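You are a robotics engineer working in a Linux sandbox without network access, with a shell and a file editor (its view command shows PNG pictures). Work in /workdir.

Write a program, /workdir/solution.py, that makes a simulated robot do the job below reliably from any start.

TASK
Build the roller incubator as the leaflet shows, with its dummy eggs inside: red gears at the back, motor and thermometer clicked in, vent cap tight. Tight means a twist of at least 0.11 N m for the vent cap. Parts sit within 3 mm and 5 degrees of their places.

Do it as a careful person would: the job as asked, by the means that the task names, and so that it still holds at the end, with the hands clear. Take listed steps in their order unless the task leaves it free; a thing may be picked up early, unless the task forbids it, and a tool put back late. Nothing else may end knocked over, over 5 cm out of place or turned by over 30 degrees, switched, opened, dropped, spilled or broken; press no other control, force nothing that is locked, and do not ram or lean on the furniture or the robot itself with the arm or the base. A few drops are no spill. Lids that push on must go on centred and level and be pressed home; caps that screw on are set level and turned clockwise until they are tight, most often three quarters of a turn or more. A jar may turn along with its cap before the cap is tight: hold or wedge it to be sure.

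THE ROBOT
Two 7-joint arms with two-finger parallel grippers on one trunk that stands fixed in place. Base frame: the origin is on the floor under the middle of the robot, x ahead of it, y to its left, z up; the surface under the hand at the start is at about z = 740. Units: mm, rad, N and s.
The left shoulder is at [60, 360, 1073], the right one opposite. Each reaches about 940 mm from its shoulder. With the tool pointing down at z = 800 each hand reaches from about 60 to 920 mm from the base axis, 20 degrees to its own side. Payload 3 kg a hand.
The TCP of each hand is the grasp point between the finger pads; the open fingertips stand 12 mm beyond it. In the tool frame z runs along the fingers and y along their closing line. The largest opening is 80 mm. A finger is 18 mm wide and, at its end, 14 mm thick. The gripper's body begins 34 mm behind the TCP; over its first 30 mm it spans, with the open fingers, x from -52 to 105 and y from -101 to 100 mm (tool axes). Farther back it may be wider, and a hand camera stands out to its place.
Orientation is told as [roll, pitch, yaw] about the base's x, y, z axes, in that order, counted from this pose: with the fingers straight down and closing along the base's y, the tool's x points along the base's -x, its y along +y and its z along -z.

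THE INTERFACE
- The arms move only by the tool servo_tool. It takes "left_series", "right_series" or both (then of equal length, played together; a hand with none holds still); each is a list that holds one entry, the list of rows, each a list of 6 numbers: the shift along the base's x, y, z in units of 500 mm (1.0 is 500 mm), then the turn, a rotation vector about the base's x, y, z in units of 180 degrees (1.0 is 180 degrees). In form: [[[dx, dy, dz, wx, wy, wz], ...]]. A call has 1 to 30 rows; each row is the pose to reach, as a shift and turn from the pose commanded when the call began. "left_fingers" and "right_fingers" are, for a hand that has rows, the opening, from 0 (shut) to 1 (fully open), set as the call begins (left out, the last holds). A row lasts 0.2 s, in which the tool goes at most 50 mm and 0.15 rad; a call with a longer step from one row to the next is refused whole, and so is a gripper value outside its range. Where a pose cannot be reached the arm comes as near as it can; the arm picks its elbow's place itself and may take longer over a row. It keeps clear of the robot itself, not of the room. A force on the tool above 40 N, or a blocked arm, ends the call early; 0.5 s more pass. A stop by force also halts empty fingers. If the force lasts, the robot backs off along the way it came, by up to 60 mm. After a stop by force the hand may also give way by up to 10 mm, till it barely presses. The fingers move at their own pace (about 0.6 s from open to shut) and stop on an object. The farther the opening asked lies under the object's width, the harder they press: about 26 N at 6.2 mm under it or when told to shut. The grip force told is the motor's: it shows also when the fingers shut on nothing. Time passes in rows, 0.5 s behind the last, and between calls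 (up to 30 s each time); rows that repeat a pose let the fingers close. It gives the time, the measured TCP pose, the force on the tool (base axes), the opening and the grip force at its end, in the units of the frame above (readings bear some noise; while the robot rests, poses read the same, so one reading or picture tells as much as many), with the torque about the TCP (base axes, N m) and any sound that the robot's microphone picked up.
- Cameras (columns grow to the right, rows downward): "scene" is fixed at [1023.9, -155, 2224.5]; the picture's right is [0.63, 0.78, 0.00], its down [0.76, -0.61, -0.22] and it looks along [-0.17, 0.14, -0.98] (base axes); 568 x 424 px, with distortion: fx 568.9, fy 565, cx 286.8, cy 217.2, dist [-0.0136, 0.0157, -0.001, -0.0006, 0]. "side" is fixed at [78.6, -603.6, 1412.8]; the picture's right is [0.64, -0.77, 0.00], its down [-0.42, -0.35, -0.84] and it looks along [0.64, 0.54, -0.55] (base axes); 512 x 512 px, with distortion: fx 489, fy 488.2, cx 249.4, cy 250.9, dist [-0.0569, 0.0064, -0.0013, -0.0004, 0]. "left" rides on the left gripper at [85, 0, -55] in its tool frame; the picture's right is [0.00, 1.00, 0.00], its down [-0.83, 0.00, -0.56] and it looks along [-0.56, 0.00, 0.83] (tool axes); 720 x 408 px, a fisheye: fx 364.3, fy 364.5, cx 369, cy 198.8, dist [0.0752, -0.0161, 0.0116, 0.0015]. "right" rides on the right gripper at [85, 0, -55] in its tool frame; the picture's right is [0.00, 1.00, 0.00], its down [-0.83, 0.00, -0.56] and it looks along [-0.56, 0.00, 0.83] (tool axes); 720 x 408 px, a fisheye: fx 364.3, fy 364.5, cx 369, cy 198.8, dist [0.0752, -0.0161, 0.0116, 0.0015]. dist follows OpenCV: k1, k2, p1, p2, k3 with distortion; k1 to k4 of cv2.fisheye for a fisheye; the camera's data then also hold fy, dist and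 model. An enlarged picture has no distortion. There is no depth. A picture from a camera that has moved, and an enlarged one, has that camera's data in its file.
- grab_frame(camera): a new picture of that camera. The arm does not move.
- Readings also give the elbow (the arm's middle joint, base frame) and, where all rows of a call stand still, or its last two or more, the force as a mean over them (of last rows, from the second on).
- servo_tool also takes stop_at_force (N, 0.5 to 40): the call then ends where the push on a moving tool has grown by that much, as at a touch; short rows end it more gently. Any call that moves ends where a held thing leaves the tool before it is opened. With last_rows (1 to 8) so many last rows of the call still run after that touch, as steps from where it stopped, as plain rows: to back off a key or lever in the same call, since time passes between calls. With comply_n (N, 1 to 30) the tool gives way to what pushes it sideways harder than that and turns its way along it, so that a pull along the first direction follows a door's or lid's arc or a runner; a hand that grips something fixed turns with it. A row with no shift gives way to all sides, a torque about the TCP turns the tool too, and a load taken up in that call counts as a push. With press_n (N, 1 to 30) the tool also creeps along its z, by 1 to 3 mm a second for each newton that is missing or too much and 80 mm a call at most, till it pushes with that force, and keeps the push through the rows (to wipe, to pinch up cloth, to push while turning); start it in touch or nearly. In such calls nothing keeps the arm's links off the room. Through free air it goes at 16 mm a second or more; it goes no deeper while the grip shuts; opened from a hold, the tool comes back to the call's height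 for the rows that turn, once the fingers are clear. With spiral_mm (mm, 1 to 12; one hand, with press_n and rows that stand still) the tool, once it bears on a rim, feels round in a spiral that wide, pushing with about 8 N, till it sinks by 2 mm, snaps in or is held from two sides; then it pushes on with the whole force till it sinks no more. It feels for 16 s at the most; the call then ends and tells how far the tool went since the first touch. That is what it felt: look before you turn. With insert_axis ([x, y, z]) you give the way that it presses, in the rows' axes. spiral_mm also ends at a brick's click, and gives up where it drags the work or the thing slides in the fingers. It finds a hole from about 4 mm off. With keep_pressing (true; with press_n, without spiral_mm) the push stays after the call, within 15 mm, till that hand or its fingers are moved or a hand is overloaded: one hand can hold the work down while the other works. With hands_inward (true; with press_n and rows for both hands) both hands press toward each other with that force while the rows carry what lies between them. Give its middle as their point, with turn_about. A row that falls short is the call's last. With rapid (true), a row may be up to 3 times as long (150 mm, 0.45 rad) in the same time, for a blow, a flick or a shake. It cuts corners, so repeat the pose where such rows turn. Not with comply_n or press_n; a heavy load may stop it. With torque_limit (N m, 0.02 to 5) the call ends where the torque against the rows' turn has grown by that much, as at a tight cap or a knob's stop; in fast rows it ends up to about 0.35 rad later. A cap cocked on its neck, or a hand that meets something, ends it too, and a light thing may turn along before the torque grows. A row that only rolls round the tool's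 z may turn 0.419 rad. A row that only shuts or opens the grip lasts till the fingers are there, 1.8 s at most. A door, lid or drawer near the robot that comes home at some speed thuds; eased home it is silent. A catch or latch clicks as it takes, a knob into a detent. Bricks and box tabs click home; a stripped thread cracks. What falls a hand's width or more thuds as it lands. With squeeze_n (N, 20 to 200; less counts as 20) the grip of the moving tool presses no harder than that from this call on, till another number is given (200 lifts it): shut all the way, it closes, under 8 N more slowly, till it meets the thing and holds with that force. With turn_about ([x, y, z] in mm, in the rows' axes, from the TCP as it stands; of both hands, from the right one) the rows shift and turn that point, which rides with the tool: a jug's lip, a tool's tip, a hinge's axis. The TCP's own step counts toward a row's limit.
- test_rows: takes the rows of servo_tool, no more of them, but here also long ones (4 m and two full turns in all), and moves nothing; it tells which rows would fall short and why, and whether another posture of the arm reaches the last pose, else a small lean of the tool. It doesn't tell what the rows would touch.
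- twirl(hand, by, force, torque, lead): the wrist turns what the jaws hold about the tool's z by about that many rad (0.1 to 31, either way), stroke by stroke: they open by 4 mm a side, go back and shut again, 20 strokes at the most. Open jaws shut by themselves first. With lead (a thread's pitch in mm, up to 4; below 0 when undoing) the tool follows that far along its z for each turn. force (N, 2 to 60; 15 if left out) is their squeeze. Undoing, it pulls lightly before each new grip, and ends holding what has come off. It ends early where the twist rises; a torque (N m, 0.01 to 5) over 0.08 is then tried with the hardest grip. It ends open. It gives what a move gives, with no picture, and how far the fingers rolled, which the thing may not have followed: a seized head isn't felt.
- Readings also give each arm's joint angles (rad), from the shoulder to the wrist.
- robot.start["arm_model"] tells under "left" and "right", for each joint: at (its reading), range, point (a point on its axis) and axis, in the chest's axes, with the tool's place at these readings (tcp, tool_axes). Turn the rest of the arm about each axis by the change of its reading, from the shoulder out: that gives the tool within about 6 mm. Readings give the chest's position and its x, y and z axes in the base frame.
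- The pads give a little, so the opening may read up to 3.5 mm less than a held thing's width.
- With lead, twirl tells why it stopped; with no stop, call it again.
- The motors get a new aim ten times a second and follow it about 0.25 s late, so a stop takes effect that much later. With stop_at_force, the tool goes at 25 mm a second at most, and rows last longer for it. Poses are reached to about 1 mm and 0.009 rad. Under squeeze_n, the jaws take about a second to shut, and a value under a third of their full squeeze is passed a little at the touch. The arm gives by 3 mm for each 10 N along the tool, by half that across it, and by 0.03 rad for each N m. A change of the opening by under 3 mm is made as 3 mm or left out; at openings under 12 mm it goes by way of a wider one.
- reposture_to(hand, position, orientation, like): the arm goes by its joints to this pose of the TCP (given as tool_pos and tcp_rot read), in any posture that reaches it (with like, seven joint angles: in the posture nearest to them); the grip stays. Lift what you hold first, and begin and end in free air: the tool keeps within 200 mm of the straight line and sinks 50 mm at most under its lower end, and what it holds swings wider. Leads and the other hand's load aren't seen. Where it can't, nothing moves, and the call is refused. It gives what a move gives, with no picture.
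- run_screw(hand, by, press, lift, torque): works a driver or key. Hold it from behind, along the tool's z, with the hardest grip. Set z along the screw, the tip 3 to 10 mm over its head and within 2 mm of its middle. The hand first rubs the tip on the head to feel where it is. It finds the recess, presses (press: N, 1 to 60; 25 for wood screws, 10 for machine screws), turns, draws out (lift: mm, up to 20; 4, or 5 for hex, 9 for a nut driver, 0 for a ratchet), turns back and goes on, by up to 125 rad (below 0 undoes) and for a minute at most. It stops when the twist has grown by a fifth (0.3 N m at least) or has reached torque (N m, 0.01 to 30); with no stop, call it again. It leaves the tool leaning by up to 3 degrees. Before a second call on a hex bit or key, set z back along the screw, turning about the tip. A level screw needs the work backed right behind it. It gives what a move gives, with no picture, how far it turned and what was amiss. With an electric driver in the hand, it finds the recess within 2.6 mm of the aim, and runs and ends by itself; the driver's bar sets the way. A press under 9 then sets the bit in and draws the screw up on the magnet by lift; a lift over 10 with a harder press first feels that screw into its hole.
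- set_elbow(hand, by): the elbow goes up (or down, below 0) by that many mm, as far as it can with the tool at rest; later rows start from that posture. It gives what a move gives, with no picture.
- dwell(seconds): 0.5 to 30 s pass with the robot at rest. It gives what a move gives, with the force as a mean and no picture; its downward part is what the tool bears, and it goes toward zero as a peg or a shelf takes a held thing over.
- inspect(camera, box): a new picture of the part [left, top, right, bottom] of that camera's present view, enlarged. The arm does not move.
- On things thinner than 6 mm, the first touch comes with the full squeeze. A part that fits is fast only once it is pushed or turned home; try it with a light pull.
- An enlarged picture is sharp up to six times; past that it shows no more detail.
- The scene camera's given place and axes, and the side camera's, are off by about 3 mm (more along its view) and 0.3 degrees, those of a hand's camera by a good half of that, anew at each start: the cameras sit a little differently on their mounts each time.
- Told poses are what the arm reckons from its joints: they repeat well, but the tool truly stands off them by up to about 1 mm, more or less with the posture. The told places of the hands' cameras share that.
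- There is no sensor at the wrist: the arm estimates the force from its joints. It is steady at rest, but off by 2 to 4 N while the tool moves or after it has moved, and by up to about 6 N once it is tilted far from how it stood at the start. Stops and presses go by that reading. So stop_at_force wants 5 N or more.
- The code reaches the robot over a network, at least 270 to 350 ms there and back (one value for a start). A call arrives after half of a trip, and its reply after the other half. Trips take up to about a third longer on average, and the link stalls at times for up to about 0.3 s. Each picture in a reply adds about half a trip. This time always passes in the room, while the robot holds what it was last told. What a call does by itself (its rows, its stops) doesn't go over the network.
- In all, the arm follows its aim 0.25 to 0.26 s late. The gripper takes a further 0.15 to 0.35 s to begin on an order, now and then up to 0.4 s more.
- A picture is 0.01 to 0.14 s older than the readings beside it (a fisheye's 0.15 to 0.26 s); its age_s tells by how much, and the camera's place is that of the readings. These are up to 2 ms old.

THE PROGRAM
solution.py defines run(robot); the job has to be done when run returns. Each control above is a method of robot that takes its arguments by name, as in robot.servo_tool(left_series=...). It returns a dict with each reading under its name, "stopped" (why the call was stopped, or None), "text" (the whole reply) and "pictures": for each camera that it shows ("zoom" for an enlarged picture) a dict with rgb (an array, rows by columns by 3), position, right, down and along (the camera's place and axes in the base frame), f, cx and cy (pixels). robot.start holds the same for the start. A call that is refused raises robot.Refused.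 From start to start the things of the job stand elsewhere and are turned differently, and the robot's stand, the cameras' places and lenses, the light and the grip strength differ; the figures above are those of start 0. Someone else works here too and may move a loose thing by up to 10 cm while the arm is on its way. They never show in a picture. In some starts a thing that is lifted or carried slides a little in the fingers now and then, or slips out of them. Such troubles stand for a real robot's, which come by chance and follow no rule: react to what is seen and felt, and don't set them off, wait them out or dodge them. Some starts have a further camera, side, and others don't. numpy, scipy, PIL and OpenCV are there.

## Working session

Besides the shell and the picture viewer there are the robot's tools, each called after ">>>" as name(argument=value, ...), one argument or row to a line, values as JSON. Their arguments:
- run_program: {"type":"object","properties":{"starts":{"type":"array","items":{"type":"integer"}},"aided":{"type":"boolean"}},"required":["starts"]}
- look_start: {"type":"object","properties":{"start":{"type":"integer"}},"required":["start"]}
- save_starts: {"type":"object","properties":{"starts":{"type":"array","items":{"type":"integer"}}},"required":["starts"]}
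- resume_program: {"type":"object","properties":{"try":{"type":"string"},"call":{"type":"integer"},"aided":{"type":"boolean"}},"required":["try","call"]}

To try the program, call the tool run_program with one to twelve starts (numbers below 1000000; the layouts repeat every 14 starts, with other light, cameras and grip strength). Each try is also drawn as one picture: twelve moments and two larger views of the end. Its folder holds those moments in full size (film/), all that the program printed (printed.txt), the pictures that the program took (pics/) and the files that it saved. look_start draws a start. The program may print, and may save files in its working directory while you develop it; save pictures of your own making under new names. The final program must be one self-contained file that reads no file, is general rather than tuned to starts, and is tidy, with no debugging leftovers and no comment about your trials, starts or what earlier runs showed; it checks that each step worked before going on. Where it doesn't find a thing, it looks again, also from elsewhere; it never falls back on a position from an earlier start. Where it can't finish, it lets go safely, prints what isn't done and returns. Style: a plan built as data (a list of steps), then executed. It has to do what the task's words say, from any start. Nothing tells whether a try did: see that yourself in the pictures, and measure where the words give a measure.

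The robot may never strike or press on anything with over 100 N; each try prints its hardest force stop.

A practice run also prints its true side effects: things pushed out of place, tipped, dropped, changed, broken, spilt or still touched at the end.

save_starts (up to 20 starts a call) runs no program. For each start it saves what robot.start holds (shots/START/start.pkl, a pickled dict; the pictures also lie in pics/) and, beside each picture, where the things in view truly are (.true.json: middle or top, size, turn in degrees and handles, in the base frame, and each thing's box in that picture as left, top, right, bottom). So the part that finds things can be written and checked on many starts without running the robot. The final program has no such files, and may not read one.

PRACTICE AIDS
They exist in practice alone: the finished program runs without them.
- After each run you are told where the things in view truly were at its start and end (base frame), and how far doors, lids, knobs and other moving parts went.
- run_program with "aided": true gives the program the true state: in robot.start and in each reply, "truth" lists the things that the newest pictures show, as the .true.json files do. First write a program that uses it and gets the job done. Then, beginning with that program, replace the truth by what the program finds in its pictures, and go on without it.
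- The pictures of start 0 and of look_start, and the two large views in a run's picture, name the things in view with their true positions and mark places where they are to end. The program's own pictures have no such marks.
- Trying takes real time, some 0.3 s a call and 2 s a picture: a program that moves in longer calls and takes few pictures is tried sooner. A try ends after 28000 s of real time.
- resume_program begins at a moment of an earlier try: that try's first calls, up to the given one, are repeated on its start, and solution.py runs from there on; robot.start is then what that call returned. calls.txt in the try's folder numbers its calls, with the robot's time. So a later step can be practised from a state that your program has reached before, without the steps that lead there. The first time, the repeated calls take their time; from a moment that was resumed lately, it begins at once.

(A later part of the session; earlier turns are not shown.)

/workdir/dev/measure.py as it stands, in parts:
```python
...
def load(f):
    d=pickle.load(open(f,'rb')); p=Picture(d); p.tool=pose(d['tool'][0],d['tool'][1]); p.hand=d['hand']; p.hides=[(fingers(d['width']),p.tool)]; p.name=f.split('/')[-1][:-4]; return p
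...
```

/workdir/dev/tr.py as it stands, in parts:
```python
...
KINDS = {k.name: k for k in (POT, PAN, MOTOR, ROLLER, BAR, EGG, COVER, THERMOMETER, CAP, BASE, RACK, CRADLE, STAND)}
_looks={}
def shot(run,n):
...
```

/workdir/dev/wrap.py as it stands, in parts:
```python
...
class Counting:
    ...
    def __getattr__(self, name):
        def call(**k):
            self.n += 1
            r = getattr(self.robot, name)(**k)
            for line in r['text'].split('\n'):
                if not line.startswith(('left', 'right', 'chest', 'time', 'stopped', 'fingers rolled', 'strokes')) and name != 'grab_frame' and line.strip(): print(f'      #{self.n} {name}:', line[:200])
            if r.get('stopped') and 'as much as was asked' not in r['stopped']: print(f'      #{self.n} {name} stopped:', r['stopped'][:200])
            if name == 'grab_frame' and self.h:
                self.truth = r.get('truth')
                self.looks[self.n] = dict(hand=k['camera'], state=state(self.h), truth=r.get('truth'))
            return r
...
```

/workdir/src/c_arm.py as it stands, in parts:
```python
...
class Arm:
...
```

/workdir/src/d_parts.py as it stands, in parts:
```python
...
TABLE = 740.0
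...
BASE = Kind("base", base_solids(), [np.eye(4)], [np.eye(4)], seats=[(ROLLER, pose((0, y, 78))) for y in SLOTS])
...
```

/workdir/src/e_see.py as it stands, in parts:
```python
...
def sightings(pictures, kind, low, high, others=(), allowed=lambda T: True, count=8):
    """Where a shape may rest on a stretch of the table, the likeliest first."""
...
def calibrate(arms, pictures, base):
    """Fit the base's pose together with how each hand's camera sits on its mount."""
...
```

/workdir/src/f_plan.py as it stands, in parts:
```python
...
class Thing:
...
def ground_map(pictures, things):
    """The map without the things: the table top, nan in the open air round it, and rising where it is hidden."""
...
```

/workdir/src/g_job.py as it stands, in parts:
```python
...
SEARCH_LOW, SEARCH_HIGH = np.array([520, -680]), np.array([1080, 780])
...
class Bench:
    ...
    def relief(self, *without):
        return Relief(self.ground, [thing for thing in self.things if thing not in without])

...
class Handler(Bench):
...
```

>>> run_program(
  starts=[13,2,3,5,9,12],
  aided=true,
)

```text
start 13: the program ran to its end; ended at 287 s after 122 calls; force stops 0; side effects: none; picture: runs/013_start13/film.png
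truly, at the start (base frame, mm): water pan middle [675.0, 448.0, 750.0], turned -37.0 degrees; wick pot middle [853.0, -461.0, 763.0], turned -30.0 degrees; egg roller middle [831.0, -216.0, 764.0], turned -88.0 degrees; egg roller middle [833.0, -260.0, 764.0], turned -88.0 degrees; egg roller middle [835.0, -306.0, 764.0], turned -88.0 degrees; egg roller middle [836.0, -348.0, 764.0], turned -88.0 degrees; keeper bar middle [642.0, 148.0, 746.0], turned -99.0 degrees; keeper bar middle [600.0, -93.0, 746.0], turned -85.0 degrees; dummy egg middle [679.0, -174.0, 765.0], turned -89.0 degrees; dummy egg middle [680.0, -234.0, 765.0], turned -89.0 degrees; dummy egg middle [681.0, -294.0, 765.0], turned -89.0 degrees; incubator cover middle [895.0, 422.0, 797.0], turned -174.0 degrees; turning motor middle [724.0, -463.0, 757.0], turned -53.0 degrees; vent cap middle [596.0, 259.0, 747.0], turned 15.0 degrees; stem thermometer middle [594.0, 293.0, 760.0], turned -84.0 degrees; egg cradle middle [680.0, -234.0, 745.0], turned -89.0 degrees
truly, at the end (base frame, mm): water pan middle [755.0, 71.0, 790.0], turned -90.0 degrees; wick pot middle [718.0, -47.0, 803.0], turned 35.0 degrees; egg roller middle [764.0, 49.0, 818.0], turned -90.0 degrees; egg roller middle [764.0, 5.0, 818.0], turned -90.0 degrees; egg roller middle [835.0, -305.0, 764.0], turned -88.0 degrees; egg roller middle [836.0, -348.0, 764.0], turned -88.0 degrees; keeper bar middle [642.0, 148.0, 746.0], turned -99.0 degrees; keeper bar middle [600.0, -93.0, 746.0], turned -85.0 degrees; dummy egg middle [679.0, -174.0, 765.0], turned -89.0 degrees; dummy egg middle [680.0, -234.0, 765.0], turned -89.0 degrees; dummy egg middle [681.0, -294.0, 765.0], turned -89.0 degrees; incubator cover middle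 [895.0, 422.0, 797.0], turned -174.0 degrees; turning motor middle [808.0, -47.0, 804.0], turned -90.0 degrees; vent cap middle [596.0, 259.0, 747.0], turned 15.0 degrees; stem thermometer middle [594.0, 293.0, 760.0], turned -84.0 degrees; leaflet middle [1032.0, -32.0, 873.0], turned -88.0 degrees
 -0.5  0.2]
  77   set True [ 0.9  0.1 10.5] [-0.8 -0.1  1.6] 44.0
  79   in hand 73 0.66 [0.2 0.  0.2] -1.7
  79    TRUE-est [0.1 0.6 1.1] yaw -90.0 tilt 13
  79   site 0.44 [-1.  -0.6  0. ]
  81   set True [0.2 1.1 1. ] [-1.1  1.8  1. ] 44.0
      #82 servo_tool: the right tool went since the first touch: [0.0, -0.4, -1.5]
      #82 servo_tool: heard: snap
      #82 servo_tool stopped: stopped in row 3 (right hand): it sank and bears again, or is held from two sides; the commanded pose is now the measured one
  82   press [ 0.6  0.6 -0.8] [1.9 0.1 0.1] [ 1.5  3.1 -0.2] ['the right tool went since the first touch: [0.0, -0.4, -1.5]', 'heard: snap', 'stopped in row 3 (right hand): it sank and bears again, or is held from two sides; the commanded pose is now the measured one']
  87   left True 0.58 [-0.3  3.8 -0.2] [ 0.8 -0.1  1.4]
  87    TRUE-est [0.2 0.2 0.1] yaw -90.0 tilt 0
== 3 call 87 t=226 real=262
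  87 egg roller r10>10 w24 [5]
  90   sees egg roller 0.71 [-0.4 -0.1 -0. ] 0.0
  94   grip False [-0.4 -0.6  0.9] 22.8 24 [-0.6  1.2  1.5]
  98   in hand 124 0.49 [0. 0. 0.] 0.4
  98    TRUE-est [ 1.1  0.9 -0.2] yaw -89.0 tilt 91
  98   site 0.52 [ 0.1 -0.3  0. ]
 100   set True [ 0.3 -0.4 -0.2] [ 0.2  1.4 -0.2] 22.8
 105   left True 0.78 [ 0.3 -0.  -0.1] [-0.   0.5  0.2]
 105    TRUE-est [1.2 0.2 0.1] yaw -90.0 tilt 90
== 4 call 105 t=258 real=285
 105 egg roller r10>10 w24 [5]
 107   sees egg roller 0.74 [-0.3 -0.3 -0. ] 0.2
 111   grip False [0.2 0.1 0.4] 23.0 24 [ 0.3  2.2 -0.7]
 115   in hand 120 0.43 [0. 0. 0.] 0.0
 115    TRUE-est [ 0.6  0.9 -0.4] yaw -90.0 tilt 90
 115   site 0.5 [ 0.1 -0.5  0. ]
 117   set True [ 0.4 -0.3  0.2] [-1.2 -0.2 -0.7] 22.9
 122   left True 0.75 [ 0.2 -0.   0. ] [ 0.   0.5 -0.2]
 122    TRUE-est [1.2 0.2 0.1] yaw -90.0 tilt 90
== 5 call 122 t=286 real=307
Traceback (most recent call last):
  File "solution.py", line 1519, in run
    h.survey() if k == -2 else h.fetch_early(PLAN) if k == -1 else h.fit(PLAN[k])
                                                                   ~~~~~^^^^^^^^^
  File "solution.py", line 1403, in fit
    thing, move = self.next_move([t for t in self.of(step.kind) if not t.done], goal, step.kind is CAP)
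                  ~~~~~~~~~~~~~~^^^^^^^^^^^^^^^^^^^^^^^^^^^^^^^^^^^^^^^^^^^^^^^^^^^^^^^^^^^^^^^^^^^^^^^
  File "solution.py", line 1393, in next_move
    raise Trouble(f"there is no way to bring the {things[0].kind.name}")
<run_path>.Trouble: there is no way to bring the egg roller
FAILED 122

start 2: the program ran to its end; ended at 318 s after 142 calls; force stops 0; side effects: none; picture: runs/013_start2/film.png
truly, at the start (base frame, mm): water pan middle [661.0, 509.0, 750.0], turned -172.0 degrees; wick pot middle [557.0, -79.0, 763.0], turned 43.0 degrees; egg roller middle [833.0, -155.0, 764.0], turned -77.0 degrees; egg roller middle [843.0, -198.0, 764.0], turned -77.0 degrees; egg roller middle [854.0, -242.0, 764.0], turned -77.0 degrees; egg roller middle [864.0, -284.0, 764.0], turned -77.0 degrees; keeper bar middle [620.0, 149.0, 746.0], turned -102.0 degrees; keeper bar middle [624.0, -34.0, 746.0], turned -98.0 degrees; dummy egg middle [695.0, -129.0, 765.0], turned -85.0 degrees; dummy egg middle [700.0, -189.0, 765.0], turned -85.0 degrees; dummy egg middle [705.0, -249.0, 765.0], turned -85.0 degrees; incubator cover middle [884.0, 418.0, 797.0], turned -20.0 degrees; turning motor middle [919.0, -384.0, 757.0], turned 150.0 degrees; vent cap middle [765.0, 251.0, 747.0], turned 177.0 degrees; stem thermometer middle [564.0, 337.0, 760.0], turned 168.0 degrees; egg cradle middle [700.0, -189.0, 745.0], turned -85.0 degrees
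truly, at the end (base frame, mm): water pan middle [755.0, 72.0, 790.0], turned 90.0 degrees; wick pot middle [719.0, -47.0, 803.0], turned 7.0 degrees; egg roller middle [764.0, 50.0, 818.0], turned -90.0 degrees; egg roller middle [764.0, 5.0, 818.0], turned -90.0 degrees; egg roller middle [854.0, -242.0, 764.0], turned -77.0 degrees; egg roller middle [864.0, -284.0, 764.0], turned -77.0 degrees; keeper bar middle [620.0, 149.0, 746.0], turned -102.0 degrees; keeper bar middle [624.0, -34.0, 746.0], turned -98.0 degrees; dummy egg middle [695.0, -129.0, 765.0], turned -85.0 degrees; dummy egg middle [700.0, -189.0, 765.0], turned -85.0 degrees; dummy egg middle [705.0, -249.0, 765.0], turned -85.0 degrees; incubator cover middle [884.0, 418.0, 797.0], turned -20.0 degrees; turning motor middle [808.0, -47.0, 804.0], turned -90.0 degrees; vent cap middle [765.0, 251.0, 747.0], turned 177.0 degrees; stem thermometer middle [564.0, 337.0, 760.0], turned 168.0 degrees; egg cradle middle [700.0, -189.0, 745.0], turned -85.0 degrees

      #95 servo_tool stopped: stopped in row 3 (right hand): it sank and bears again, or is held from two sides; the commanded pose is now the measured one
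  95   press [ 0.4  1.1 -0.9] [ 1.4 -0.4  0.4] [0.8 1.7 0.6] ['the right tool went since the first touch: [-0.4, 0.3, -1.1]', 'heard: snap', 'stopped in row 3 (right hand): it sank and bears again, or is held from two sides; the commanded pose is now the measured one']
 100   left True 0.74 [ 0.7 -0.2 -0.2] [-0.2 -0.3  2.6]
 100    TRUE-est [0.3 0.5 0. ] yaw -90.0 tilt 0
== 3 call 100 t=250 real=287
 100 egg roller r10>10 w24 [5]
 102   sees egg roller 0.69 [ 0.2 -0.5 -0. ] 0.2
 106   grip False [ 0.5 -0.1 -0.1] 22.9 24 [-0.1  0.   2.2]
 110   in hand 110 0.46 [0. 0. 0.] 0.0
 110    TRUE-est [ 1.   0.4 -0.3] yaw -90.0 tilt 90
 110   site 0.47 [ 0.4  0.1 -0.1]
 112   set True [-0.3  0.1  7.2] [ 0.2 -0.1  0.8] 22.9
 114   in hand 110 0.45 [0. 0. 0.] -0.4
 114    TRUE-est [1.  0.5 0.5] yaw -90.0 tilt 89
 114   site 0.48 [ 0.5 -0.  -0.1]
 116   set True [0.6 0.4 6.2] [ 0.8 -0.8  0.9] 22.9
 118   in hand 110 0.44 [0.5 0.  3. ] 0.0
 118    TRUE-est [0.6 0.4 5. ] yaw -90.0 tilt 87
 118   site 0.49 [ 0.4  0.  -0.2]
 120   set True [ 0.1 -0.4  0.4] [-0.8 -0.7  1.6] 22.9
 125   left True 0.74 [-0.5 -0.2 -0. ] [-0.   0.2  0.3]
 125    TRUE-est [1.2 0.5 0. ] yaw -90.0 tilt 90
== 4 call 125 t=290 real=320
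 125 egg roller r14>10 w24 [7]
 127   sees egg roller 0.75 [ 0.5 -0.5 -0. ] 0.3
 131   grip False [ 0.1  0.1 -0. ] 22.7 24 [ 0.  -0.3  1.8]
 135   in hand 100 0.33 [0. 0. 0.] 0.0
 135    TRUE-est [-0.   0.4 -0.9] yaw -90.0 tilt 90
 135   site 0.56 [ 0.3 -0.3  0.2]
 137   set True [ 0.4  0.6 -0.1] [-0.1 -0.6  2.9] 22.7
 142   left True 0.76 [ 0.2  0.7 -0. ] [ 0.   0.6 -0.1]
 142    TRUE-est [1.2 1.5 0. ] yaw -90.0 tilt 90
== 5 call 142 t=318 real=341
Traceback (most recent call last):
  File "solution.py", line 1519, in run
    h.survey() if k == -2 else h.fetch_early(PLAN) if k == -1 else h.fit(PLAN[k])
                                                                   ~~~~~^^^^^^^^^
  File "solution.py", line 1403, in fit
    thing, move = self.next_move([t for t in self.of(step.kind) if not t.done], goal, step.kind is CAP)
                  ~~~~~~~~~~~~~~^^^^^^^^^^^^^^^^^^^^^^^^^^^^^^^^^^^^^^^^^^^^^^^^^^^^^^^^^^^^^^^^^^^^^^^
  File "solution.py", line 1393, in next_move
    raise Trouble(f"there is no way to bring the {things[0].kind.name}")
<run_path>.Trouble: there is no way to bring the egg roller
FAILED 142

start 3: the program ran to its end; ended at 170 s after 48 calls; force stops 1, the hardest at 40 N; side effects: none; picture: runs/013_start3/film.png
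truly, at the start (base frame, mm): water pan middle [737.0, 455.0, 750.0], turned -175.0 degrees; wick pot middle [755.0, -357.0, 763.0], turned -107.0 degrees; egg roller middle [832.0, -129.0, 764.0], turned -93.0 degrees; egg roller middle [830.0, -173.0, 764.0], turned -93.0 degrees; egg roller middle [828.0, -218.0, 764.0], turned -93.0 degrees; egg roller middle [827.0, -261.0, 764.0], turned -93.0 degrees; keeper bar middle [615.0, 186.0, 746.0], turned 92.0 degrees; keeper bar middle [620.0, -215.0, 746.0], turned -97.0 degrees; dummy egg middle [696.0, -134.0, 765.0], turned -87.0 degrees; dummy egg middle [700.0, -194.0, 765.0], turned -87.0 degrees; dummy egg middle [703.0, -254.0, 765.0], turned -87.0 degrees; incubator cover middle [950.0, 484.0, 797.0], turned 178.0 degrees; turning motor middle [943.0, -373.0, 757.0], turned 43.0 degrees; vent cap middle [751.0, 319.0, 747.0], turned -22.0 degrees; stem thermometer middle [626.0, 335.0, 760.0], turned -88.0 degrees; thermometer stand middle [683.0, 372.0, 756.0], turned -90.0 degrees
truly, at the end (base frame, mm): water pan middle [737.0, 455.0, 750.0], turned -175.0 degrees; wick pot middle [755.0, -357.0, 763.0], turned -107.0 degrees; egg roller middle [832.0, -129.0, 764.0], turned -93.0 degrees; egg roller middle [830.0, -173.0, 764.0], turned -93.0 degrees; egg roller middle [828.0, -218.0, 764.0], turned -93.0 degrees; egg roller middle [827.0, -261.0, 764.0], turned -93.0 degrees; keeper bar middle [615.0, 186.0, 746.0], turned 92.0 degrees; keeper bar middle [620.0, -215.0, 746.0], turned -97.0 degrees; dummy egg middle [696.0, -134.0, 765.0], turned -87.0 degrees; dummy egg middle [700.0, -194.0, 765.0], turned -87.0 degrees; dummy egg middle [703.0, -254.0, 765.0], turned -87.0 degrees;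 incubator cover middle [981.0, 402.0, 797.0], turned 179.0 degrees; turning motor middle [943.0, -373.0, 757.0], turned 43.0 degrees; vent cap middle [751.0, 319.0, 747.0], turned -22.0 degrees; stem thermometer middle [626.0, 335.0, 760.0], turned -88.0 degrees; resuscitation manikin middle [1010.0, -940.0, 985.0], turned 90.0 degrees
== -2 call 0 t=0 real=0
  23 base 0.66 [763.3  95.2 739.9]
  23 incubator cover [(0.56, array([950., 483.])), (0.52, array([950., 486.]))]
  23 roller rack [(0.11, array([941., 447.])), (0.07, array([925., 486.]))]
  23 egg cradle [(0.76, array([ 700., -194.])), (0.54, array([ 703., -254.]))]
  23 water pan [(0.77, array([737., 456.])), (0.47, array([704., 453.]))]
  23 wick pot [(0.77, array([ 756., -357.])), (0.34, array([ 737., -356.]))]
  23 vent cap [(0.82, array([752., 320.])), (0.23, array([653., 743.]))]
  23 keeper bar [(0.86, array([615., 186.])), (0.84, array([ 621., -215.]))]
  23 keeper bar [(0.84, array([ 621., -215.])), (0.69, array([ 623., -193.]))]
  23 turning motor [(0.81, array([ 926., -389.])), (0.71, array([ 928., -358.]))]
  23 thermometer stand [(0.84, array([683., 372.])), (0.37, array([634., 335.]))]
  23 stem thermometer [(0.86, array([626., 336.])), (0.51, array([624., 335.]))]
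  27 find incubator cover 0.37 [949.1 475.7 753.9] [-0.   0.1  1. ]
  31 find incubator cover 0.44 [944.7 395.  743.6] [ 0.1 -0.   1. ]
  35 find incubator cover 0.32 [1065.   582.8  746.5] [-0. -0.  1.]
      #48 servo_tool: stops so far: 1, the hardest at 40 N
      #48 servo_tool stopped: stopped in row 7 (right hand): the force on the tool passed its limit at 40 N (the readings are from after the stop); the commanded pose is now the measured one
Traceback (most recent call last):
  File "solution.py", line 1138, in travel
    self.glide(arm, target, load, opening)
    ~~~~~~~~~~^^^^^^^^^^^^^^^^^^^^^^^^^^^^
  File "solution.py", line 1155, in glide
    arm.go(*min(ways, key=lambda way: way[0])[1], target, opening=opening)
    ~~~~~~^^^^^^^^^^^^^^^^^^^^^^^^^^^^^^^^^^^^^^^^^^^^^^^^^^^^^^^^^^^^^^^^
  File "solution.py", line 480, in go
    raise Trouble(f"the {self.name} arm was stopped: {reply['stopped']}")
<run_path>.Trouble: the right arm was stopped: stopped in row 7 (right hand): the force on the tool passed its limit at 40 N (the readings are from after the stop); the commanded pose is now the measured one
FAILED 48

start 5: the program ran to its end; ended at 586 s after 271 calls; force stops 1, the hardest at 51 N; side effects: inc bar1 on the floor; picture: runs/013_start5/film.png
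truly, at the start (base frame, mm): water pan middle [762.0, 543.0, 750.0], turned -99.0 degrees; wick pot middle [664.0, -393.0, 763.0], turned 16.0 degrees; egg roller middle [829.0, -166.0, 764.0], turned -84.0 degrees; egg roller middle [833.0, -210.0, 764.0], turned -84.0 degrees; egg roller middle [838.0, -255.0, 764.0], turned -84.0 degrees; egg roller middle [842.0, -297.0, 764.0], turned -84.0 degrees; keeper bar middle [609.0, 222.0, 746.0], turned 91.0 degrees; keeper bar middle [586.0, 30.0, 746.0], turned 114.0 degrees; dummy egg middle [703.0, -170.0, 765.0], turned -90.0 degrees; dummy egg middle [703.0, -230.0, 765.0], turned -90.0 degrees; dummy egg middle [703.0, -290.0, 765.0], turned -90.0 degrees; incubator cover middle [964.0, 448.0, 797.0], turned 138.0 degrees; turning motor middle [781.0, -450.0, 757.0], turned -5.0 degrees; vent cap middle [676.0, 228.0, 747.0], turned 173.0 degrees; stem thermometer middle [786.0, 270.0, 760.0], turned 33.0 degrees; thermometer stand middle [683.0, 322.0, 756.0], turned -90.0 degrees
truly, at the end (base frame, mm): water pan middle [754.0, 72.0, 790.0], turned -90.0 degrees; wick pot middle [718.0, -46.0, 803.0], turned 12.0 degrees; egg roller middle [763.0, 50.0, 818.0], turned -90.0 degrees; egg roller middle [763.0, 6.0, 818.0], turned -90.0 degrees; egg roller middle [763.0, 137.0, 818.0], turned 90.0 degrees; egg roller middle [763.0, 93.0, 818.0], turned -90.0 degrees; keeper bar middle [831.0, 71.0, 831.0], turned 90.0 degrees; keeper bar middle [400.0, 3.0, 6.0], turned -70.0 degrees; dummy egg middle [703.0, -170.0, 765.0], turned -90.0 degrees; dummy egg middle [703.0, -230.0, 765.0], turned -90.0 degrees; dummy egg middle [703.0, -290.0, 765.0], turned -90.0 degrees; incubator cover middle [905.0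, 414.0, 797.0], turned 137.0 degrees; turning motor middle [808.0, -47.0, 804.0], turned -90.0 degrees; vent cap middle [676.0, 228.0, 747.0], turned 173.0 degrees; stem thermometer middle [786.0, 270.0, 760.0], turned 33.0 degrees; egg cradle middle [703.0, -230.0, 745.0], turned -90.0 degrees
 51 N
      #244 servo_tool stopped: stopped in row 4 (left hand): the held thing left the tool; the commanded pose is now the measured one
Trying again, as the left arm was stopped: stopped in row 4 (left hand): the held thing left the tool; the commanded pose is now the measured one.
      #245 servo_tool: heard: thud, thud
      #245 servo_tool: stops so far: 1, the hardest at 51 N
      #246 servo_tool: stops so far: 1, the hardest at 51 N
      #247 servo_tool: stops so far: 1, the hardest at 51 N
      #248 servo_tool: stops so far: 1, the hardest at 51 N
      #249 servo_tool: stops so far: 1, the hardest at 51 N
      #251 servo_tool: stops so far: 1, the hardest at 51 N
 252 find keeper bar 0.18 [653.4 -57.4 740. ] [-0.  0.  1.]
      #253 servo_tool: stops so far: 1, the hardest at 51 N
      #255 servo_tool: stops so far: 1, the hardest at 51 N
      #257 servo_tool: stops so far: 1, the hardest at 51 N
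      #258 servo_tool: stops so far: 1, the hardest at 51 N
      #260 servo_tool: stops so far: 1, the hardest at 51 N
      #262 servo_tool: stops so far: 1, the hardest at 51 N
      #263 servo_tool: stops so far: 1, the hardest at 51 N
      #265 servo_tool: stops so far: 1, the hardest at 51 N
      #267 servo_tool: stops so far: 1, the hardest at 51 N
      #268 servo_tool: stops so far: 1, the hardest at 51 N
      #270 servo_tool: stops so far: 1, the hardest at 51 N
Traceback (most recent call last):
  File "solution.py", line 1138, in travel
    self.glide(arm, target, load, opening)
    ~~~~~~~~~~^^^^^^^^^^^^^^^^^^^^^^^^^^^^
  File "solution.py", line 1155, in glide
    arm.go(*min(ways, key=lambda way: way[0])[1], target, opening=opening)
    ~~~~~~^^^^^^^^^^^^^^^^^^^^^^^^^^^^^^^^^^^^^^^^^^^^^^^^^^^^^^^^^^^^^^^^
  File "solution.py", line 480, in go
    raise Trouble(f"the {self.name} arm was stopped: {reply['stopped']}")
<run_path>.Trouble: the left arm was stopped: stopped in row 4 (left hand): the held thing left the tool; the commanded pose is now the measured one

During handling of the above exception, another exception occurred:

Traceback (most recent call last):
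  File "solution.py", line 1405, in fit
    self.make(thing, move, step)
    ~~~~~~~~~^^^^^^^^^^^^^^^^^^^
  File "solution.py", line 1380, in make
    self.find(thing, [below])
    ~~~~~~~~~^^^^^^^^^^^^^^^^
  File "solution.py", line 1244, in find
    raise Trouble(f"the {kind.name} is not to be found")
<run_path>.Trouble: the keeper bar is not to be found
FAILED 271

start 9: the program ran to its end; ended at 278 s after 125 calls; force stops 0; side effects: none; picture: runs/013_start9/film.png
truly, at the start (base frame, mm): water pan middle [666.0, 369.0, 750.0], turned 67.0 degrees; wick pot middle [702.0, -491.0, 763.0], turned 100.0 degrees; egg roller middle [834.0, -228.0, 764.0], turned -74.0 degrees; egg roller middle [846.0, -270.0, 764.0], turned -74.0 degrees; egg roller middle [858.0, -314.0, 764.0], turned -74.0 degrees; egg roller middle [869.0, -355.0, 764.0], turned -74.0 degrees; keeper bar middle [588.0, 60.0, 746.0], turned 79.0 degrees; keeper bar middle [646.0, -229.0, 746.0], turned -88.0 degrees; dummy egg middle [703.0, -220.0, 765.0], turned -90.0 degrees; dummy egg middle [703.0, -280.0, 765.0], turned -90.0 degrees; dummy egg middle [703.0, -340.0, 765.0], turned -90.0 degrees; incubator cover middle [836.0, 384.0, 797.0], turned -91.0 degrees; turning motor middle [854.0, -473.0, 757.0], turned 158.0 degrees; vent cap middle [585.0, 238.0, 747.0], turned 72.0 degrees; stem thermometer middle [736.0, 250.0, 760.0], turned -27.0 degrees; thermometer stand middle [682.0, 253.0, 756.0], turned -88.0 degrees
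truly, at the end (base frame, mm): water pan middle [755.0, 22.0, 790.0], turned 89.0 degrees; wick pot middle [718.0, -97.0, 803.0], turned 109.0 degrees; egg roller middle [764.0, -44.0, 818.0], turned -90.0 degrees; egg roller middle [764.0, -1.0, 818.0], turned -90.0 degrees; egg roller middle [858.0, -314.0, 764.0], turned -74.0 degrees; egg roller middle [869.0, -355.0, 764.0], turned -74.0 degrees; keeper bar middle [608.0, 94.0, 746.0], turned 79.0 degrees; keeper bar middle [646.0, -229.0, 746.0], turned -88.0 degrees; dummy egg middle [703.0, -220.0, 765.0], turned -90.0 degrees; dummy egg middle [703.0, -280.0, 765.0], turned -90.0 degrees; dummy egg middle [703.0, -340.0, 765.0], turned -90.0 degrees; incubator cover middle [836.0, 384.0, 797.0], turned -91.0 degrees; turning motor middle [808.0, -97.0, 804.0], turned -90.0 degrees; vent cap middle [585.0, 238.0, 747.0], turned 72.0 degrees; stem thermometer middle [736.0, 250.0, 760.0], turned -27.0 degrees; thermometer stand middle [682.0, 253.0, 756.0], turned -88.0 degrees
 grip False [0.2 0.4 0.2] 44.1 44 [0.1 2.3 1.3]
  82   in hand 118 0.71 [-0.1  0.   0.3] 0.0
  82    TRUE-est [ 0.1 -1.1  0.5] yaw -90.0 tilt 0
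  82   site 0.51 [-0.7  0.3  0.3]
  84   set True [0.8 0.2 0.6] [-1.8 -1.  -0.7] 44.1
      #85 servo_tool: the right tool went since the first touch: [-0.2, 0.3, -1.1]
      #85 servo_tool: heard: snap
      #85 servo_tool stopped: stopped in row 3 (right hand): it sank and bears again, or is held from two sides; the commanded pose is now the measured one
  85   press [ 0.7  0.7 -0.8] [ 0.9 -0.2  0.1] [-1.5 -0.5 -0.3] ['the right tool went since the first touch: [-0.2, 0.3, -1.1]', 'heard: snap', 'stopped in row 3 (right hand): it sank and bears again, or is held from two sides; the commanded pose is now the measured one']
  90   left True 0.79 [ 0.4 -0.6 -0.1] [-0.4 -0.1  0.1]
  90    TRUE-est [ 0.1 -0.  -0. ] yaw -90.0 tilt 0
== 3 call 90 t=218 real=266
  90 egg roller r10>10 w24 [5]
  93   sees egg roller 0.72 [ 0.1  0.4 -0. ] 0.2
  97   grip False [-0.   0.6 -0.1] 22.9 24 [ 0.6 -0.5  0.2]
 101   in hand 113 0.48 [0. 0. 0.] -0.4
 101    TRUE-est [ 0.3 -0.3  0.3] yaw -90.0 tilt 91
 101   site 0.51 [ 0.   0.5 -0.1]
 103   set False [ 0.6  0.7 -0.4] [-0.5 -1.3  4.5] 22.9
 108   left True 0.76 [ 0.6  0.4 -0. ] [ 0.   0.3 -0.2]
 108    TRUE-est [ 1.1  0.9 -0. ] yaw -90.0 tilt 90
== 4 call 108 t=250 real=288
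 108 egg roller r10>10 w24 [6]
 110   sees egg roller 0.7 [ 0.3  0.4 -0. ] 0.1
 114   grip False [0.4 0.3 0.8] 22.9 24 [-0.3 -0.1  0.1]
 118   in hand 122 0.53 [0. 0. 0.] 0.0
 118    TRUE-est [ 0.5 -0.8 -0.3] yaw -90.0 tilt 90
 118   site 0.48 [-0.1  0.2  0.3]
 120   set True [ 0.4  0.5 -0.4] [-1.   0.7  0.9] 22.9
 125   left True 0.75 [ 0.2  0.3 -0.1] [ 0.   0.5 -0.2]
 125    TRUE-est [ 1.1 -0.1 -0. ] yaw -90.0 tilt 90
== 5 call 125 t=277 real=309
Traceback (most recent call last):
  File "solution.py", line 1519, in run
    h.survey() if k == -2 else h.fetch_early(PLAN) if k == -1 else h.fit(PLAN[k])
                                                                   ~~~~~^^^^^^^^^
  File "solution.py", line 1403, in fit
    thing, move = self.next_move([t for t in self.of(step.kind) if not t.done], goal, step.kind is CAP)
                  ~~~~~~~~~~~~~~^^^^^^^^^^^^^^^^^^^^^^^^^^^^^^^^^^^^^^^^^^^^^^^^^^^^^^^^^^^^^^^^^^^^^^^
  File "solution.py", line 1393, in next_move
    raise Trouble(f"there is no way to bring the {things[0].kind.name}")
<run_path>.Trouble: there is no way to bring the egg roller
FAILED 125

start 12: the program ran to its end; ended at 187 s after 54 calls; force stops 0; side effects: none; picture: runs/013_start12/film.png
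truly, at the start (base frame, mm): water pan middle [672.0, 513.0, 750.0], turned 38.0 degrees; wick pot middle [708.0, -460.0, 763.0], turned 63.0 degrees; egg roller middle [839.0, -169.0, 764.0], turned -83.0 degrees; egg roller middle [844.0, -212.0, 764.0], turned -83.0 degrees; egg roller middle [850.0, -257.0, 764.0], turned -83.0 degrees; egg roller middle [855.0, -300.0, 764.0], turned -83.0 degrees; keeper bar middle [614.0, 82.0, 746.0], turned -98.0 degrees; keeper bar middle [642.0, -105.0, 746.0], turned 89.0 degrees; dummy egg middle [712.0, -189.0, 765.0], turned -90.0 degrees; dummy egg middle [712.0, -249.0, 765.0], turned -90.0 degrees; dummy egg middle [712.0, -309.0, 765.0], turned -90.0 degrees; incubator cover middle [860.0, 375.0, 797.0], turned -91.0 degrees; turning motor middle [825.0, -509.0, 757.0], turned -152.0 degrees; vent cap middle [657.0, 204.0, 747.0], turned -70.0 degrees; stem thermometer middle [613.0, 419.0, 760.0], turned 78.0 degrees; thermometer stand middle [683.0, 322.0, 756.0], turned -90.0 degrees
truly, at the end (base frame, mm): water pan middle [672.0, 513.0, 750.0], turned 38.0 degrees; wick pot middle [708.0, -460.0, 763.0], turned 63.0 degrees; egg roller middle [839.0, -169.0, 764.0], turned -83.0 degrees; egg roller middle [844.0, -212.0, 764.0], turned -83.0 degrees; egg roller middle [850.0, -257.0, 764.0], turned -83.0 degrees; egg roller middle [855.0, -300.0, 764.0], turned -83.0 degrees; keeper bar middle [614.0, 82.0, 746.0], turned -98.0 degrees; keeper bar middle [642.0, -105.0, 746.0], turned 89.0 degrees; dummy egg middle [712.0, -189.0, 765.0], turned -90.0 degrees; dummy egg middle [712.0, -249.0, 765.0], turned -90.0 degrees; dummy egg middle [712.0, -309.0, 765.0], turned -90.0 degrees; incubator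 cover middle [860.0, 375.0, 797.0], turned -91.0 degrees; turning motor middle [825.0, -509.0, 757.0], turned -152.0 degrees; vent cap middle [657.0, 204.0, 747.0], turned -70.0 degrees; stem thermometer middle [613.0, 419.0, 760.0], turned 78.0 degrees; egg cradle middle [712.0, -249.0, 745.0], turned -90.0 degrees
== -2 call 0 t=0 real=0
  23 base 0.67 [762.6  45.2 739.9]
  23 incubator cover [(0.79, array([859., 375.])), (0.57, array([859., 375.]))]
  23 roller rack [(0.06, array([913., 442.])), (0.06, array([867., 422.]))]
  23 egg cradle [(0.77, array([ 712., -248.])), (0.6, array([ 712., -188.]))]
  23 water pan [(0.8, array([672., 513.])), (0.5, array([640., 488.]))]
  23 wick pot [(0.76, array([ 707., -459.])), (0.37, array([ 703., -422.]))]
  23 vent cap [(0.83, array([657., 204.])), (0.26, array([742., 693.]))]
  23 keeper bar [(0.86, array([ 641., -104.])), (0.75, array([613.,  82.]))]
  23 keeper bar [(0.75, array([613.,  82.])), (0.64, array([618., 115.]))]
  23 turning motor [(0.78, array([ 845., -497.])), (0.67, array([ 843., -495.]))]
  23 thermometer stand [(0.81, array([683., 322.])), (0.38, array([620., 430.]))]
  23 stem thermometer [(0.87, array([612., 420.])), (0.55, array([613., 422.]))]
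  27 find roller rack 0.11 [907.1 426.5 746.8] [0.  0.1 1. ]
  31 find roller rack 0.22 [847.8 441.8 740. ] [-0. -0.  1.]
  35 find roller rack 0.07 [921.4 454.7 740. ] [-0. -0.  1.]
Traceback (most recent call last):
  File "solution.py", line 1519, in run
    h.survey() if k == -2 else h.fetch_early(PLAN) if k == -1 else h.fit(PLAN[k])
    ~~~~~~~~^^
  File "solution.py", line 1222, in survey
    self.find(thing, leads)
    ~~~~~~~~~^^^^^^^^^^^^^^
  File "solution.py", line 1244, in find
    raise Trouble(f"the {kind.name} is not to be found")
<run_path>.Trouble: the roller rack is not to be found
FAILED 54
```

```bash
cd /workdir; sed -i "s/'stopped', 'fingers rolled'/'stop', 'fingers rolled'/" dev/wrap.py; grep -vE 'stops so far|site|sees' runs/013_start5/printed.txt | cut -c1-170 | sed -n '14,140p' | grep -vE 'TRUE-est \[ ?-?[01]\.[0-9 ]* +-?[01]\.[0-9 ]* +-?[01]\.|grip False'
```

```text
  27 find incubator cover 0.72 [963.1 446.9 740.5] [0. 0. 1.]
== -1 call 27 t=105 real=169
  27 early incubator cover DRAG l40 [-61. -35.]
  32   touch [ 0.3  0.  -0.5] [-0.1  2.4  0.5]
  33   slid [-60.6 -35.    0. ] [1.  3.4 1.1]
== 0 call 38 t=132 real=192
  38 wick pot r0>0 w38 [3]
  49   in hand 97 0.46 [0. 0. 0.] 0.0
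  51   set True [ 0.2 -0.2 -0.6] [0.9 0.  3.7] 36.5
  56   left True 0.71 [-0.2  0.5 -0.1] [-0.2  0.4  0. ]
== 1 call 56 t=165 real=216
  56 water pan l30>30 w43 [7]
  67   in hand 317 0.47 [0. 0. 0.] 0.0
  69   set True [ 0.8  0.1 -0.1] [-0.6  1.3  1.2] 43.2
  74   left True 0.71 [-0.8  0.7  0.6] [ 0.  -0.5 -0.1]
== 2 call 74 t=199 real=241
  74 turning motor r0>0 w44 [9] via [ 650. -478.]
  85   in hand 74 0.58 [0. 0. 0.] 0.0
  87   set True [ 1.1 -0.7  0.2] [-0.2 -0.3  2.5] 43.8
  92 turning motor r-55>35 w44 [6]
 102   in hand 98 0.68 [0. 0. 0.] -5.3
 104   set True [-0.1  0.7  8.1] [-0.6 -0.2  2.8] 44.1
      #105 servo_tool: the right tool went since the first touch: [0.5, -2.2, -8.5]
      #105 servo_tool: heard: snap
      #105 servo_tool stopped: stopped in row 3 (right hand): it sank and bears again, or is held from two sides; the commanded pose is now the measured one
 105   press [ 0.4 -1.2 -0.4] [1.6 0.1 0.2] [-6.1 -2.1  5.1] ['the right tool went since the first touch: [0.5, -2.2, -8.5]', 'heard: snap', 'stopped in row 3 (right hand
 110   left True 0.73 [ 0.4  1.  -0.5] [ 0.3 -0.3 -1.5]
== 3 call 110 t=267 real=293
 110 egg roller r10>10 w24 [5]
 120   in hand 122 0.36 [0.1 0.  0.3] 0.0
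 122   set True [-0.1 -0.1 -0.7] [0.4 0.  0.8] 22.9
 127   left True 0.76 [ 0.   0.2 -0. ] [ 0.   0.3 -0.3]
== 4 call 127 t=298 real=316
 127 egg roller r14>10 w24 [7]
 137   in hand 104 0.45 [0. 0. 0.] 0.4
 139   set False [ 0.3 -0.3 -0.4] [-1.6 -0.5  6.2] 22.9
 144   left True 0.73 [-0.4  0.4 -0. ] [-0.   0.7 -0.1]
== 5 call 144 t=327 real=338
 144 egg roller r20>20 w24 [11] via [ 660. -560.]
      #153 servo_tool stopped: stopped in row 15 (right hand): the force on the tool passed its limit at 51 N (the readings are from after the stop); the commanded pose i
Trying again, as the right arm was stopped: stopped in row 15 (right hand): the force on the tool passed its limit at 51 N (the readings are from after the stop); the com
 155   in hand 119 0.53 [0. 0. 0.] 0.0
 157   set False [ 0.5 -0.5 -0.2] [-0.9  0.   4.2] 23.2
 162 egg roller r10>10 w24 [7]
 172   in hand 88 0.35 [0. 0. 0.] 0.0
 174   set False [ 0.6 -0.1 -0.6] [ 1.2 -1.2  1.9] 22.9
 179   left True 0.74 [-0.8 -0.1 -0. ] [ 0.   0.6 -0.2]
== 6 call 179 t=392 real=390
 179 egg roller r10>10 w24 [10] via [ 660. -460.]
 189   in hand 132 0.47 [0. 0. 0.] 0.0
 191   set True [ 0.4 -0.9  0.1] [-0.4  1.4  0.6] 22.9
 196 egg roller r-20>-20 w24 [6]
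 207   in hand 145 0.47 [-1.8  0.   5. ] 0.0
 207    TRUE-est [1.7 0.4 2.4] yaw 91.0 tilt 94
 209   set False [ 0.   0.4 -1.5] [-0.1  2.1  2.9] 23.2
 214   left True 0.78 [ 0.4  0.  -0.2] [ 0.  -0.2  0.4]
== 7 call 214 t=457 real=440
 214 keeper bar l-30>-30 w13 [5]
 227   in hand 107 0.87 [0. 0. 0.] 0.0
 229   set True [ 0.5  0.1 -0.4] [1.2 1.4 0.4] 12.2
 234   left True 0.72 [ 0.1 -0.1 -0. ] [-0.   0.  -0.3]
== 8 call 234 t=499 real=467
 234 keeper bar l10>10 w13 [5]
      #244 servo_tool stopped: stopped in row 4 (left hand): the held thing left the tool; the commanded pose is now the measured one
Trying again, as the left arm was stopped: stopped in row 4 (left hand): the held thing left the tool; the commanded pose is now the measured one.
      #245 servo_tool: heard: thud, thud
 252 find keeper bar 0.18 [653.4 -57.4 740. ] [-0.  0.  1.]
Traceback (most recent call last):
  File "solution.py", line 1138, in travel
    self.glide(arm, target, load, opening)
    ~~~~~~~~~~^^^^^^^^^^^^^^^^^^^^^^^^^^^^
  File "solution.py", line 1155, in glide
    arm.go(*min(ways, key=lambda way: way[0])[1], target, opening=opening)
    ~~~~~~^^^^^^^^^^^^^^^^^^^^^^^^^^^^^^^^^^^^^^^^^^^^^^^^^^^^^^^^^^^^^^^^
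  File "solution.py", line 480, in go
    raise Trouble(f"the {self.name} arm was stopped: {reply['stopped']}")
<run_path>.Trouble: the left arm was stopped: stopped in row 4 (left hand): the held thing left the tool; the commanded pose is now the measured one

During handling of the above exception, another exception occurred:

Traceback (most recent call last):
  File "solution.py", line 1405, in fit
    self.make(thing, move, step)
    ~~~~~~~~~^^^^^^^^^^^^^^^^^^^
  File "solution.py", line 1380, in make
    self.find(thing, [below])
    ~~~~~~~~~^^^^^^^^^^^^^^^^
  File "solution.py", line 1244, in find
    raise Trouble(f"the {kind.name} is not to be found")
<run_path>.Trouble: the keeper bar is not to be found
FAILED 271
```

View /workdir/runs/013_start5/film.png

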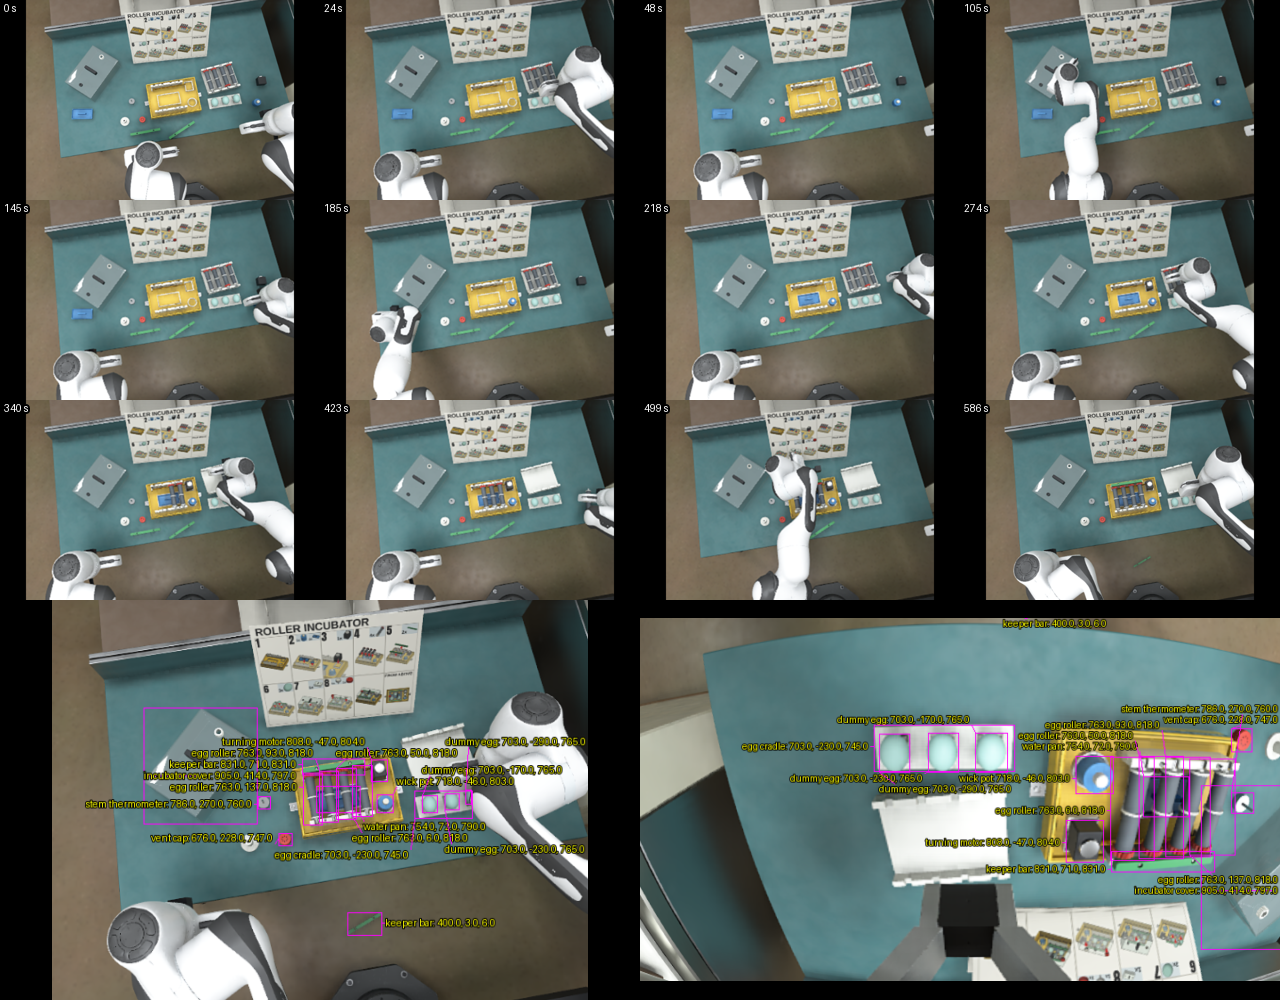

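```bash
cd /workdir; grep -E '^ 2(3[4-9]|4[0-4])|^ 1(4[4-9]|5[0-5]) ' runs/013_start5/printed.txt | cut -c1-150; ls runs/013_start5/film runs/013_start3/film | tr '\n' ' '; sed -n '150,154p' runs/013_start5/calls.txt; sed -n '36,48p' runs/013_start3/calls.txt | tr '\n' ';'
```

```text
 144   left True 0.73 [-0.4  0.4 -0. ] [-0.   0.7 -0.1]
 144    TRUE-est [ 0.1  0.9 -0.1] yaw -90.0 tilt 90
 144 egg roller r20>20 w24 [11] via [ 660. -560.]
 146   sees egg roller 0.8 [ 0.4  0.7 -0. ] 0.5
 150   grip False [-0.5  0.3  0.7] 23.2 24 [-0.3  0.5  0.9]
 155   in hand 119 0.53 [0. 0. 0.] 0.0
 155    TRUE-est [-1.   0.3  0.2] yaw -84.0 tilt 90
 234   left True 0.72 [ 0.1 -0.1 -0. ] [-0.   0.  -0.3]
 234    TRUE-est [ 0.1 -0.1 -0.1] yaw 90.0 tilt 0
 234 keeper bar l10>10 w13 [5]
 237   sees keeper bar 0.86 [ 0.6  0.2 -0. ] 0.1
 241   grip False [-0.   0.3  0. ] 12.5 13 [-0.6  0.3  2.6]
runs/013_start3/film: 00_0s.png 01_15s.png 02_23s.png 03_36s.png 04_47s.png 05_58s.png 06_98s.png 07_112s.png 08_126s.png 09_147s.png 10_155s.png 11_170s.png  runs/013_start5/film: 00_0s.png 01_24s.png 02_48s.png 03_105s.png 04_145s.png 05_185s.png 06_218s.png 07_274s.png 08_340s.png 09_423s.png 10_499s.png 11_586s.png 150 343.1 s servo_tool
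151 343.5 s grab_frame
152 345.4 s servo_tool
153 349.3 s servo_tool
154 353.2 s servo_tool
36 138.8 s servo_tool;37 139.2 s grab_frame;38 143.3 s servo_tool;39 143.7 s grab_frame;40 147.4 s servo_tool;41 150.6 s servo_tool;42 151.0 s grab_frame;43 155.4 s servo_tool;44 155.8 s grab_frame;45 164.7 s servo_tool;46 166.6 s servo_tool;47 166.9 s grab_frame;48 169.4 s servo_tool;
```

View /workdir/runs/013_start3/film.png

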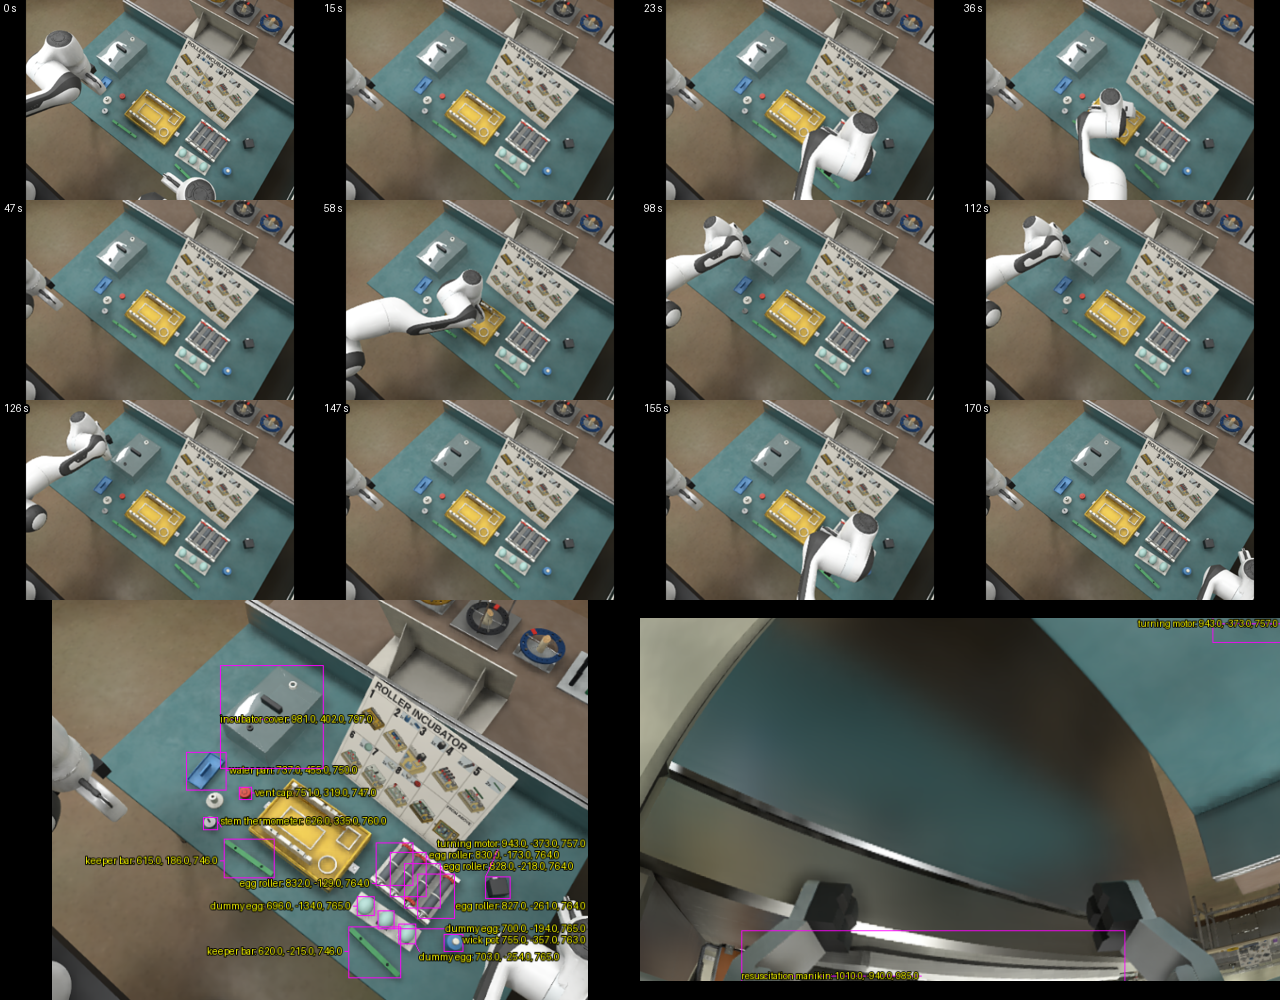

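```bash
cd /workdir; export OMP_NUM_THREADS=1 OPENBLAS_NUM_THREADS=1; cat >> dev/tr.py <<'E'
def run_survey(run):
    "a run's survey pictures, calibrated, and the base's pose"
    shot(run,min(pickle.load(open(glob.glob(f'/workdir/runs/{run}*')[0]+'/looks.pkl','rb')))); L=_looks[glob.glob(f'/workdir/runs/{run}*')[0]]
    ns=[n for n in L if not L[n]['state']['things']]; P=[shot(run,n)[0] for n in ns]
    arms=[Arm(None,L[ns[0]]['state']['readings'],h) for h in('left','right')]
    for p in P: p.arm=arms[p.arm.name=='right']
    base=calibrate(arms,P,sightings(P[:4],BASE,SEARCH_LOW,SEARCH_HIGH,count=2)[0].T)
    return arms,P,base.T
def mapim(h):
    im=cv2.applyColorMap(np.uint8(np.clip((np.nan_to_num(h,nan=TABLE)-TABLE)/280,0,1)**.5*255),cv2.COLORMAP_TURBO); im[np.isnan(h)]=255
    return np.ascontiguousarray(im[::-2,::-2])
def load_state(f):
    d=pickle.load(open(f,'rb')); h=Handler.__new__(Handler); h.readings=d['readings']; h.robot=None
    h.arms=[Arm(None,h.readings,n) for n in('left','right')]; h.things=[]
    for n,T,v in d['things']: h.things.append(Thing(KINDS[n],T)); h.things[-1].done=v['done']
    h.ground=np.kron(d['ground'],np.ones((5,5),np.float32)); return h
E
cat > /tmp/t6.py <<'E'
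exec(open('/workdir/dev/tr.py').read())
ims=[]
for r in ('013_start3','013_start12'):
    arms,P,B=run_survey(r); ims.append(mapim(ground_map(P,[Thing(BASE,B)])))
for r in ('013_start5','013_start2'):
    h=load_state(f'runs/{r}/state5.pkl'); g=h.relief().height; g[np.isnan(h.ground)]=np.nan; ims.append(mapim(g))
cv2.imwrite('/tmp/s.png',np.vstack([np.hstack(ims[:2]),np.hstack(ims[2:])]))
E
python3 /tmp/t6.py
```

```text
(no output)
```

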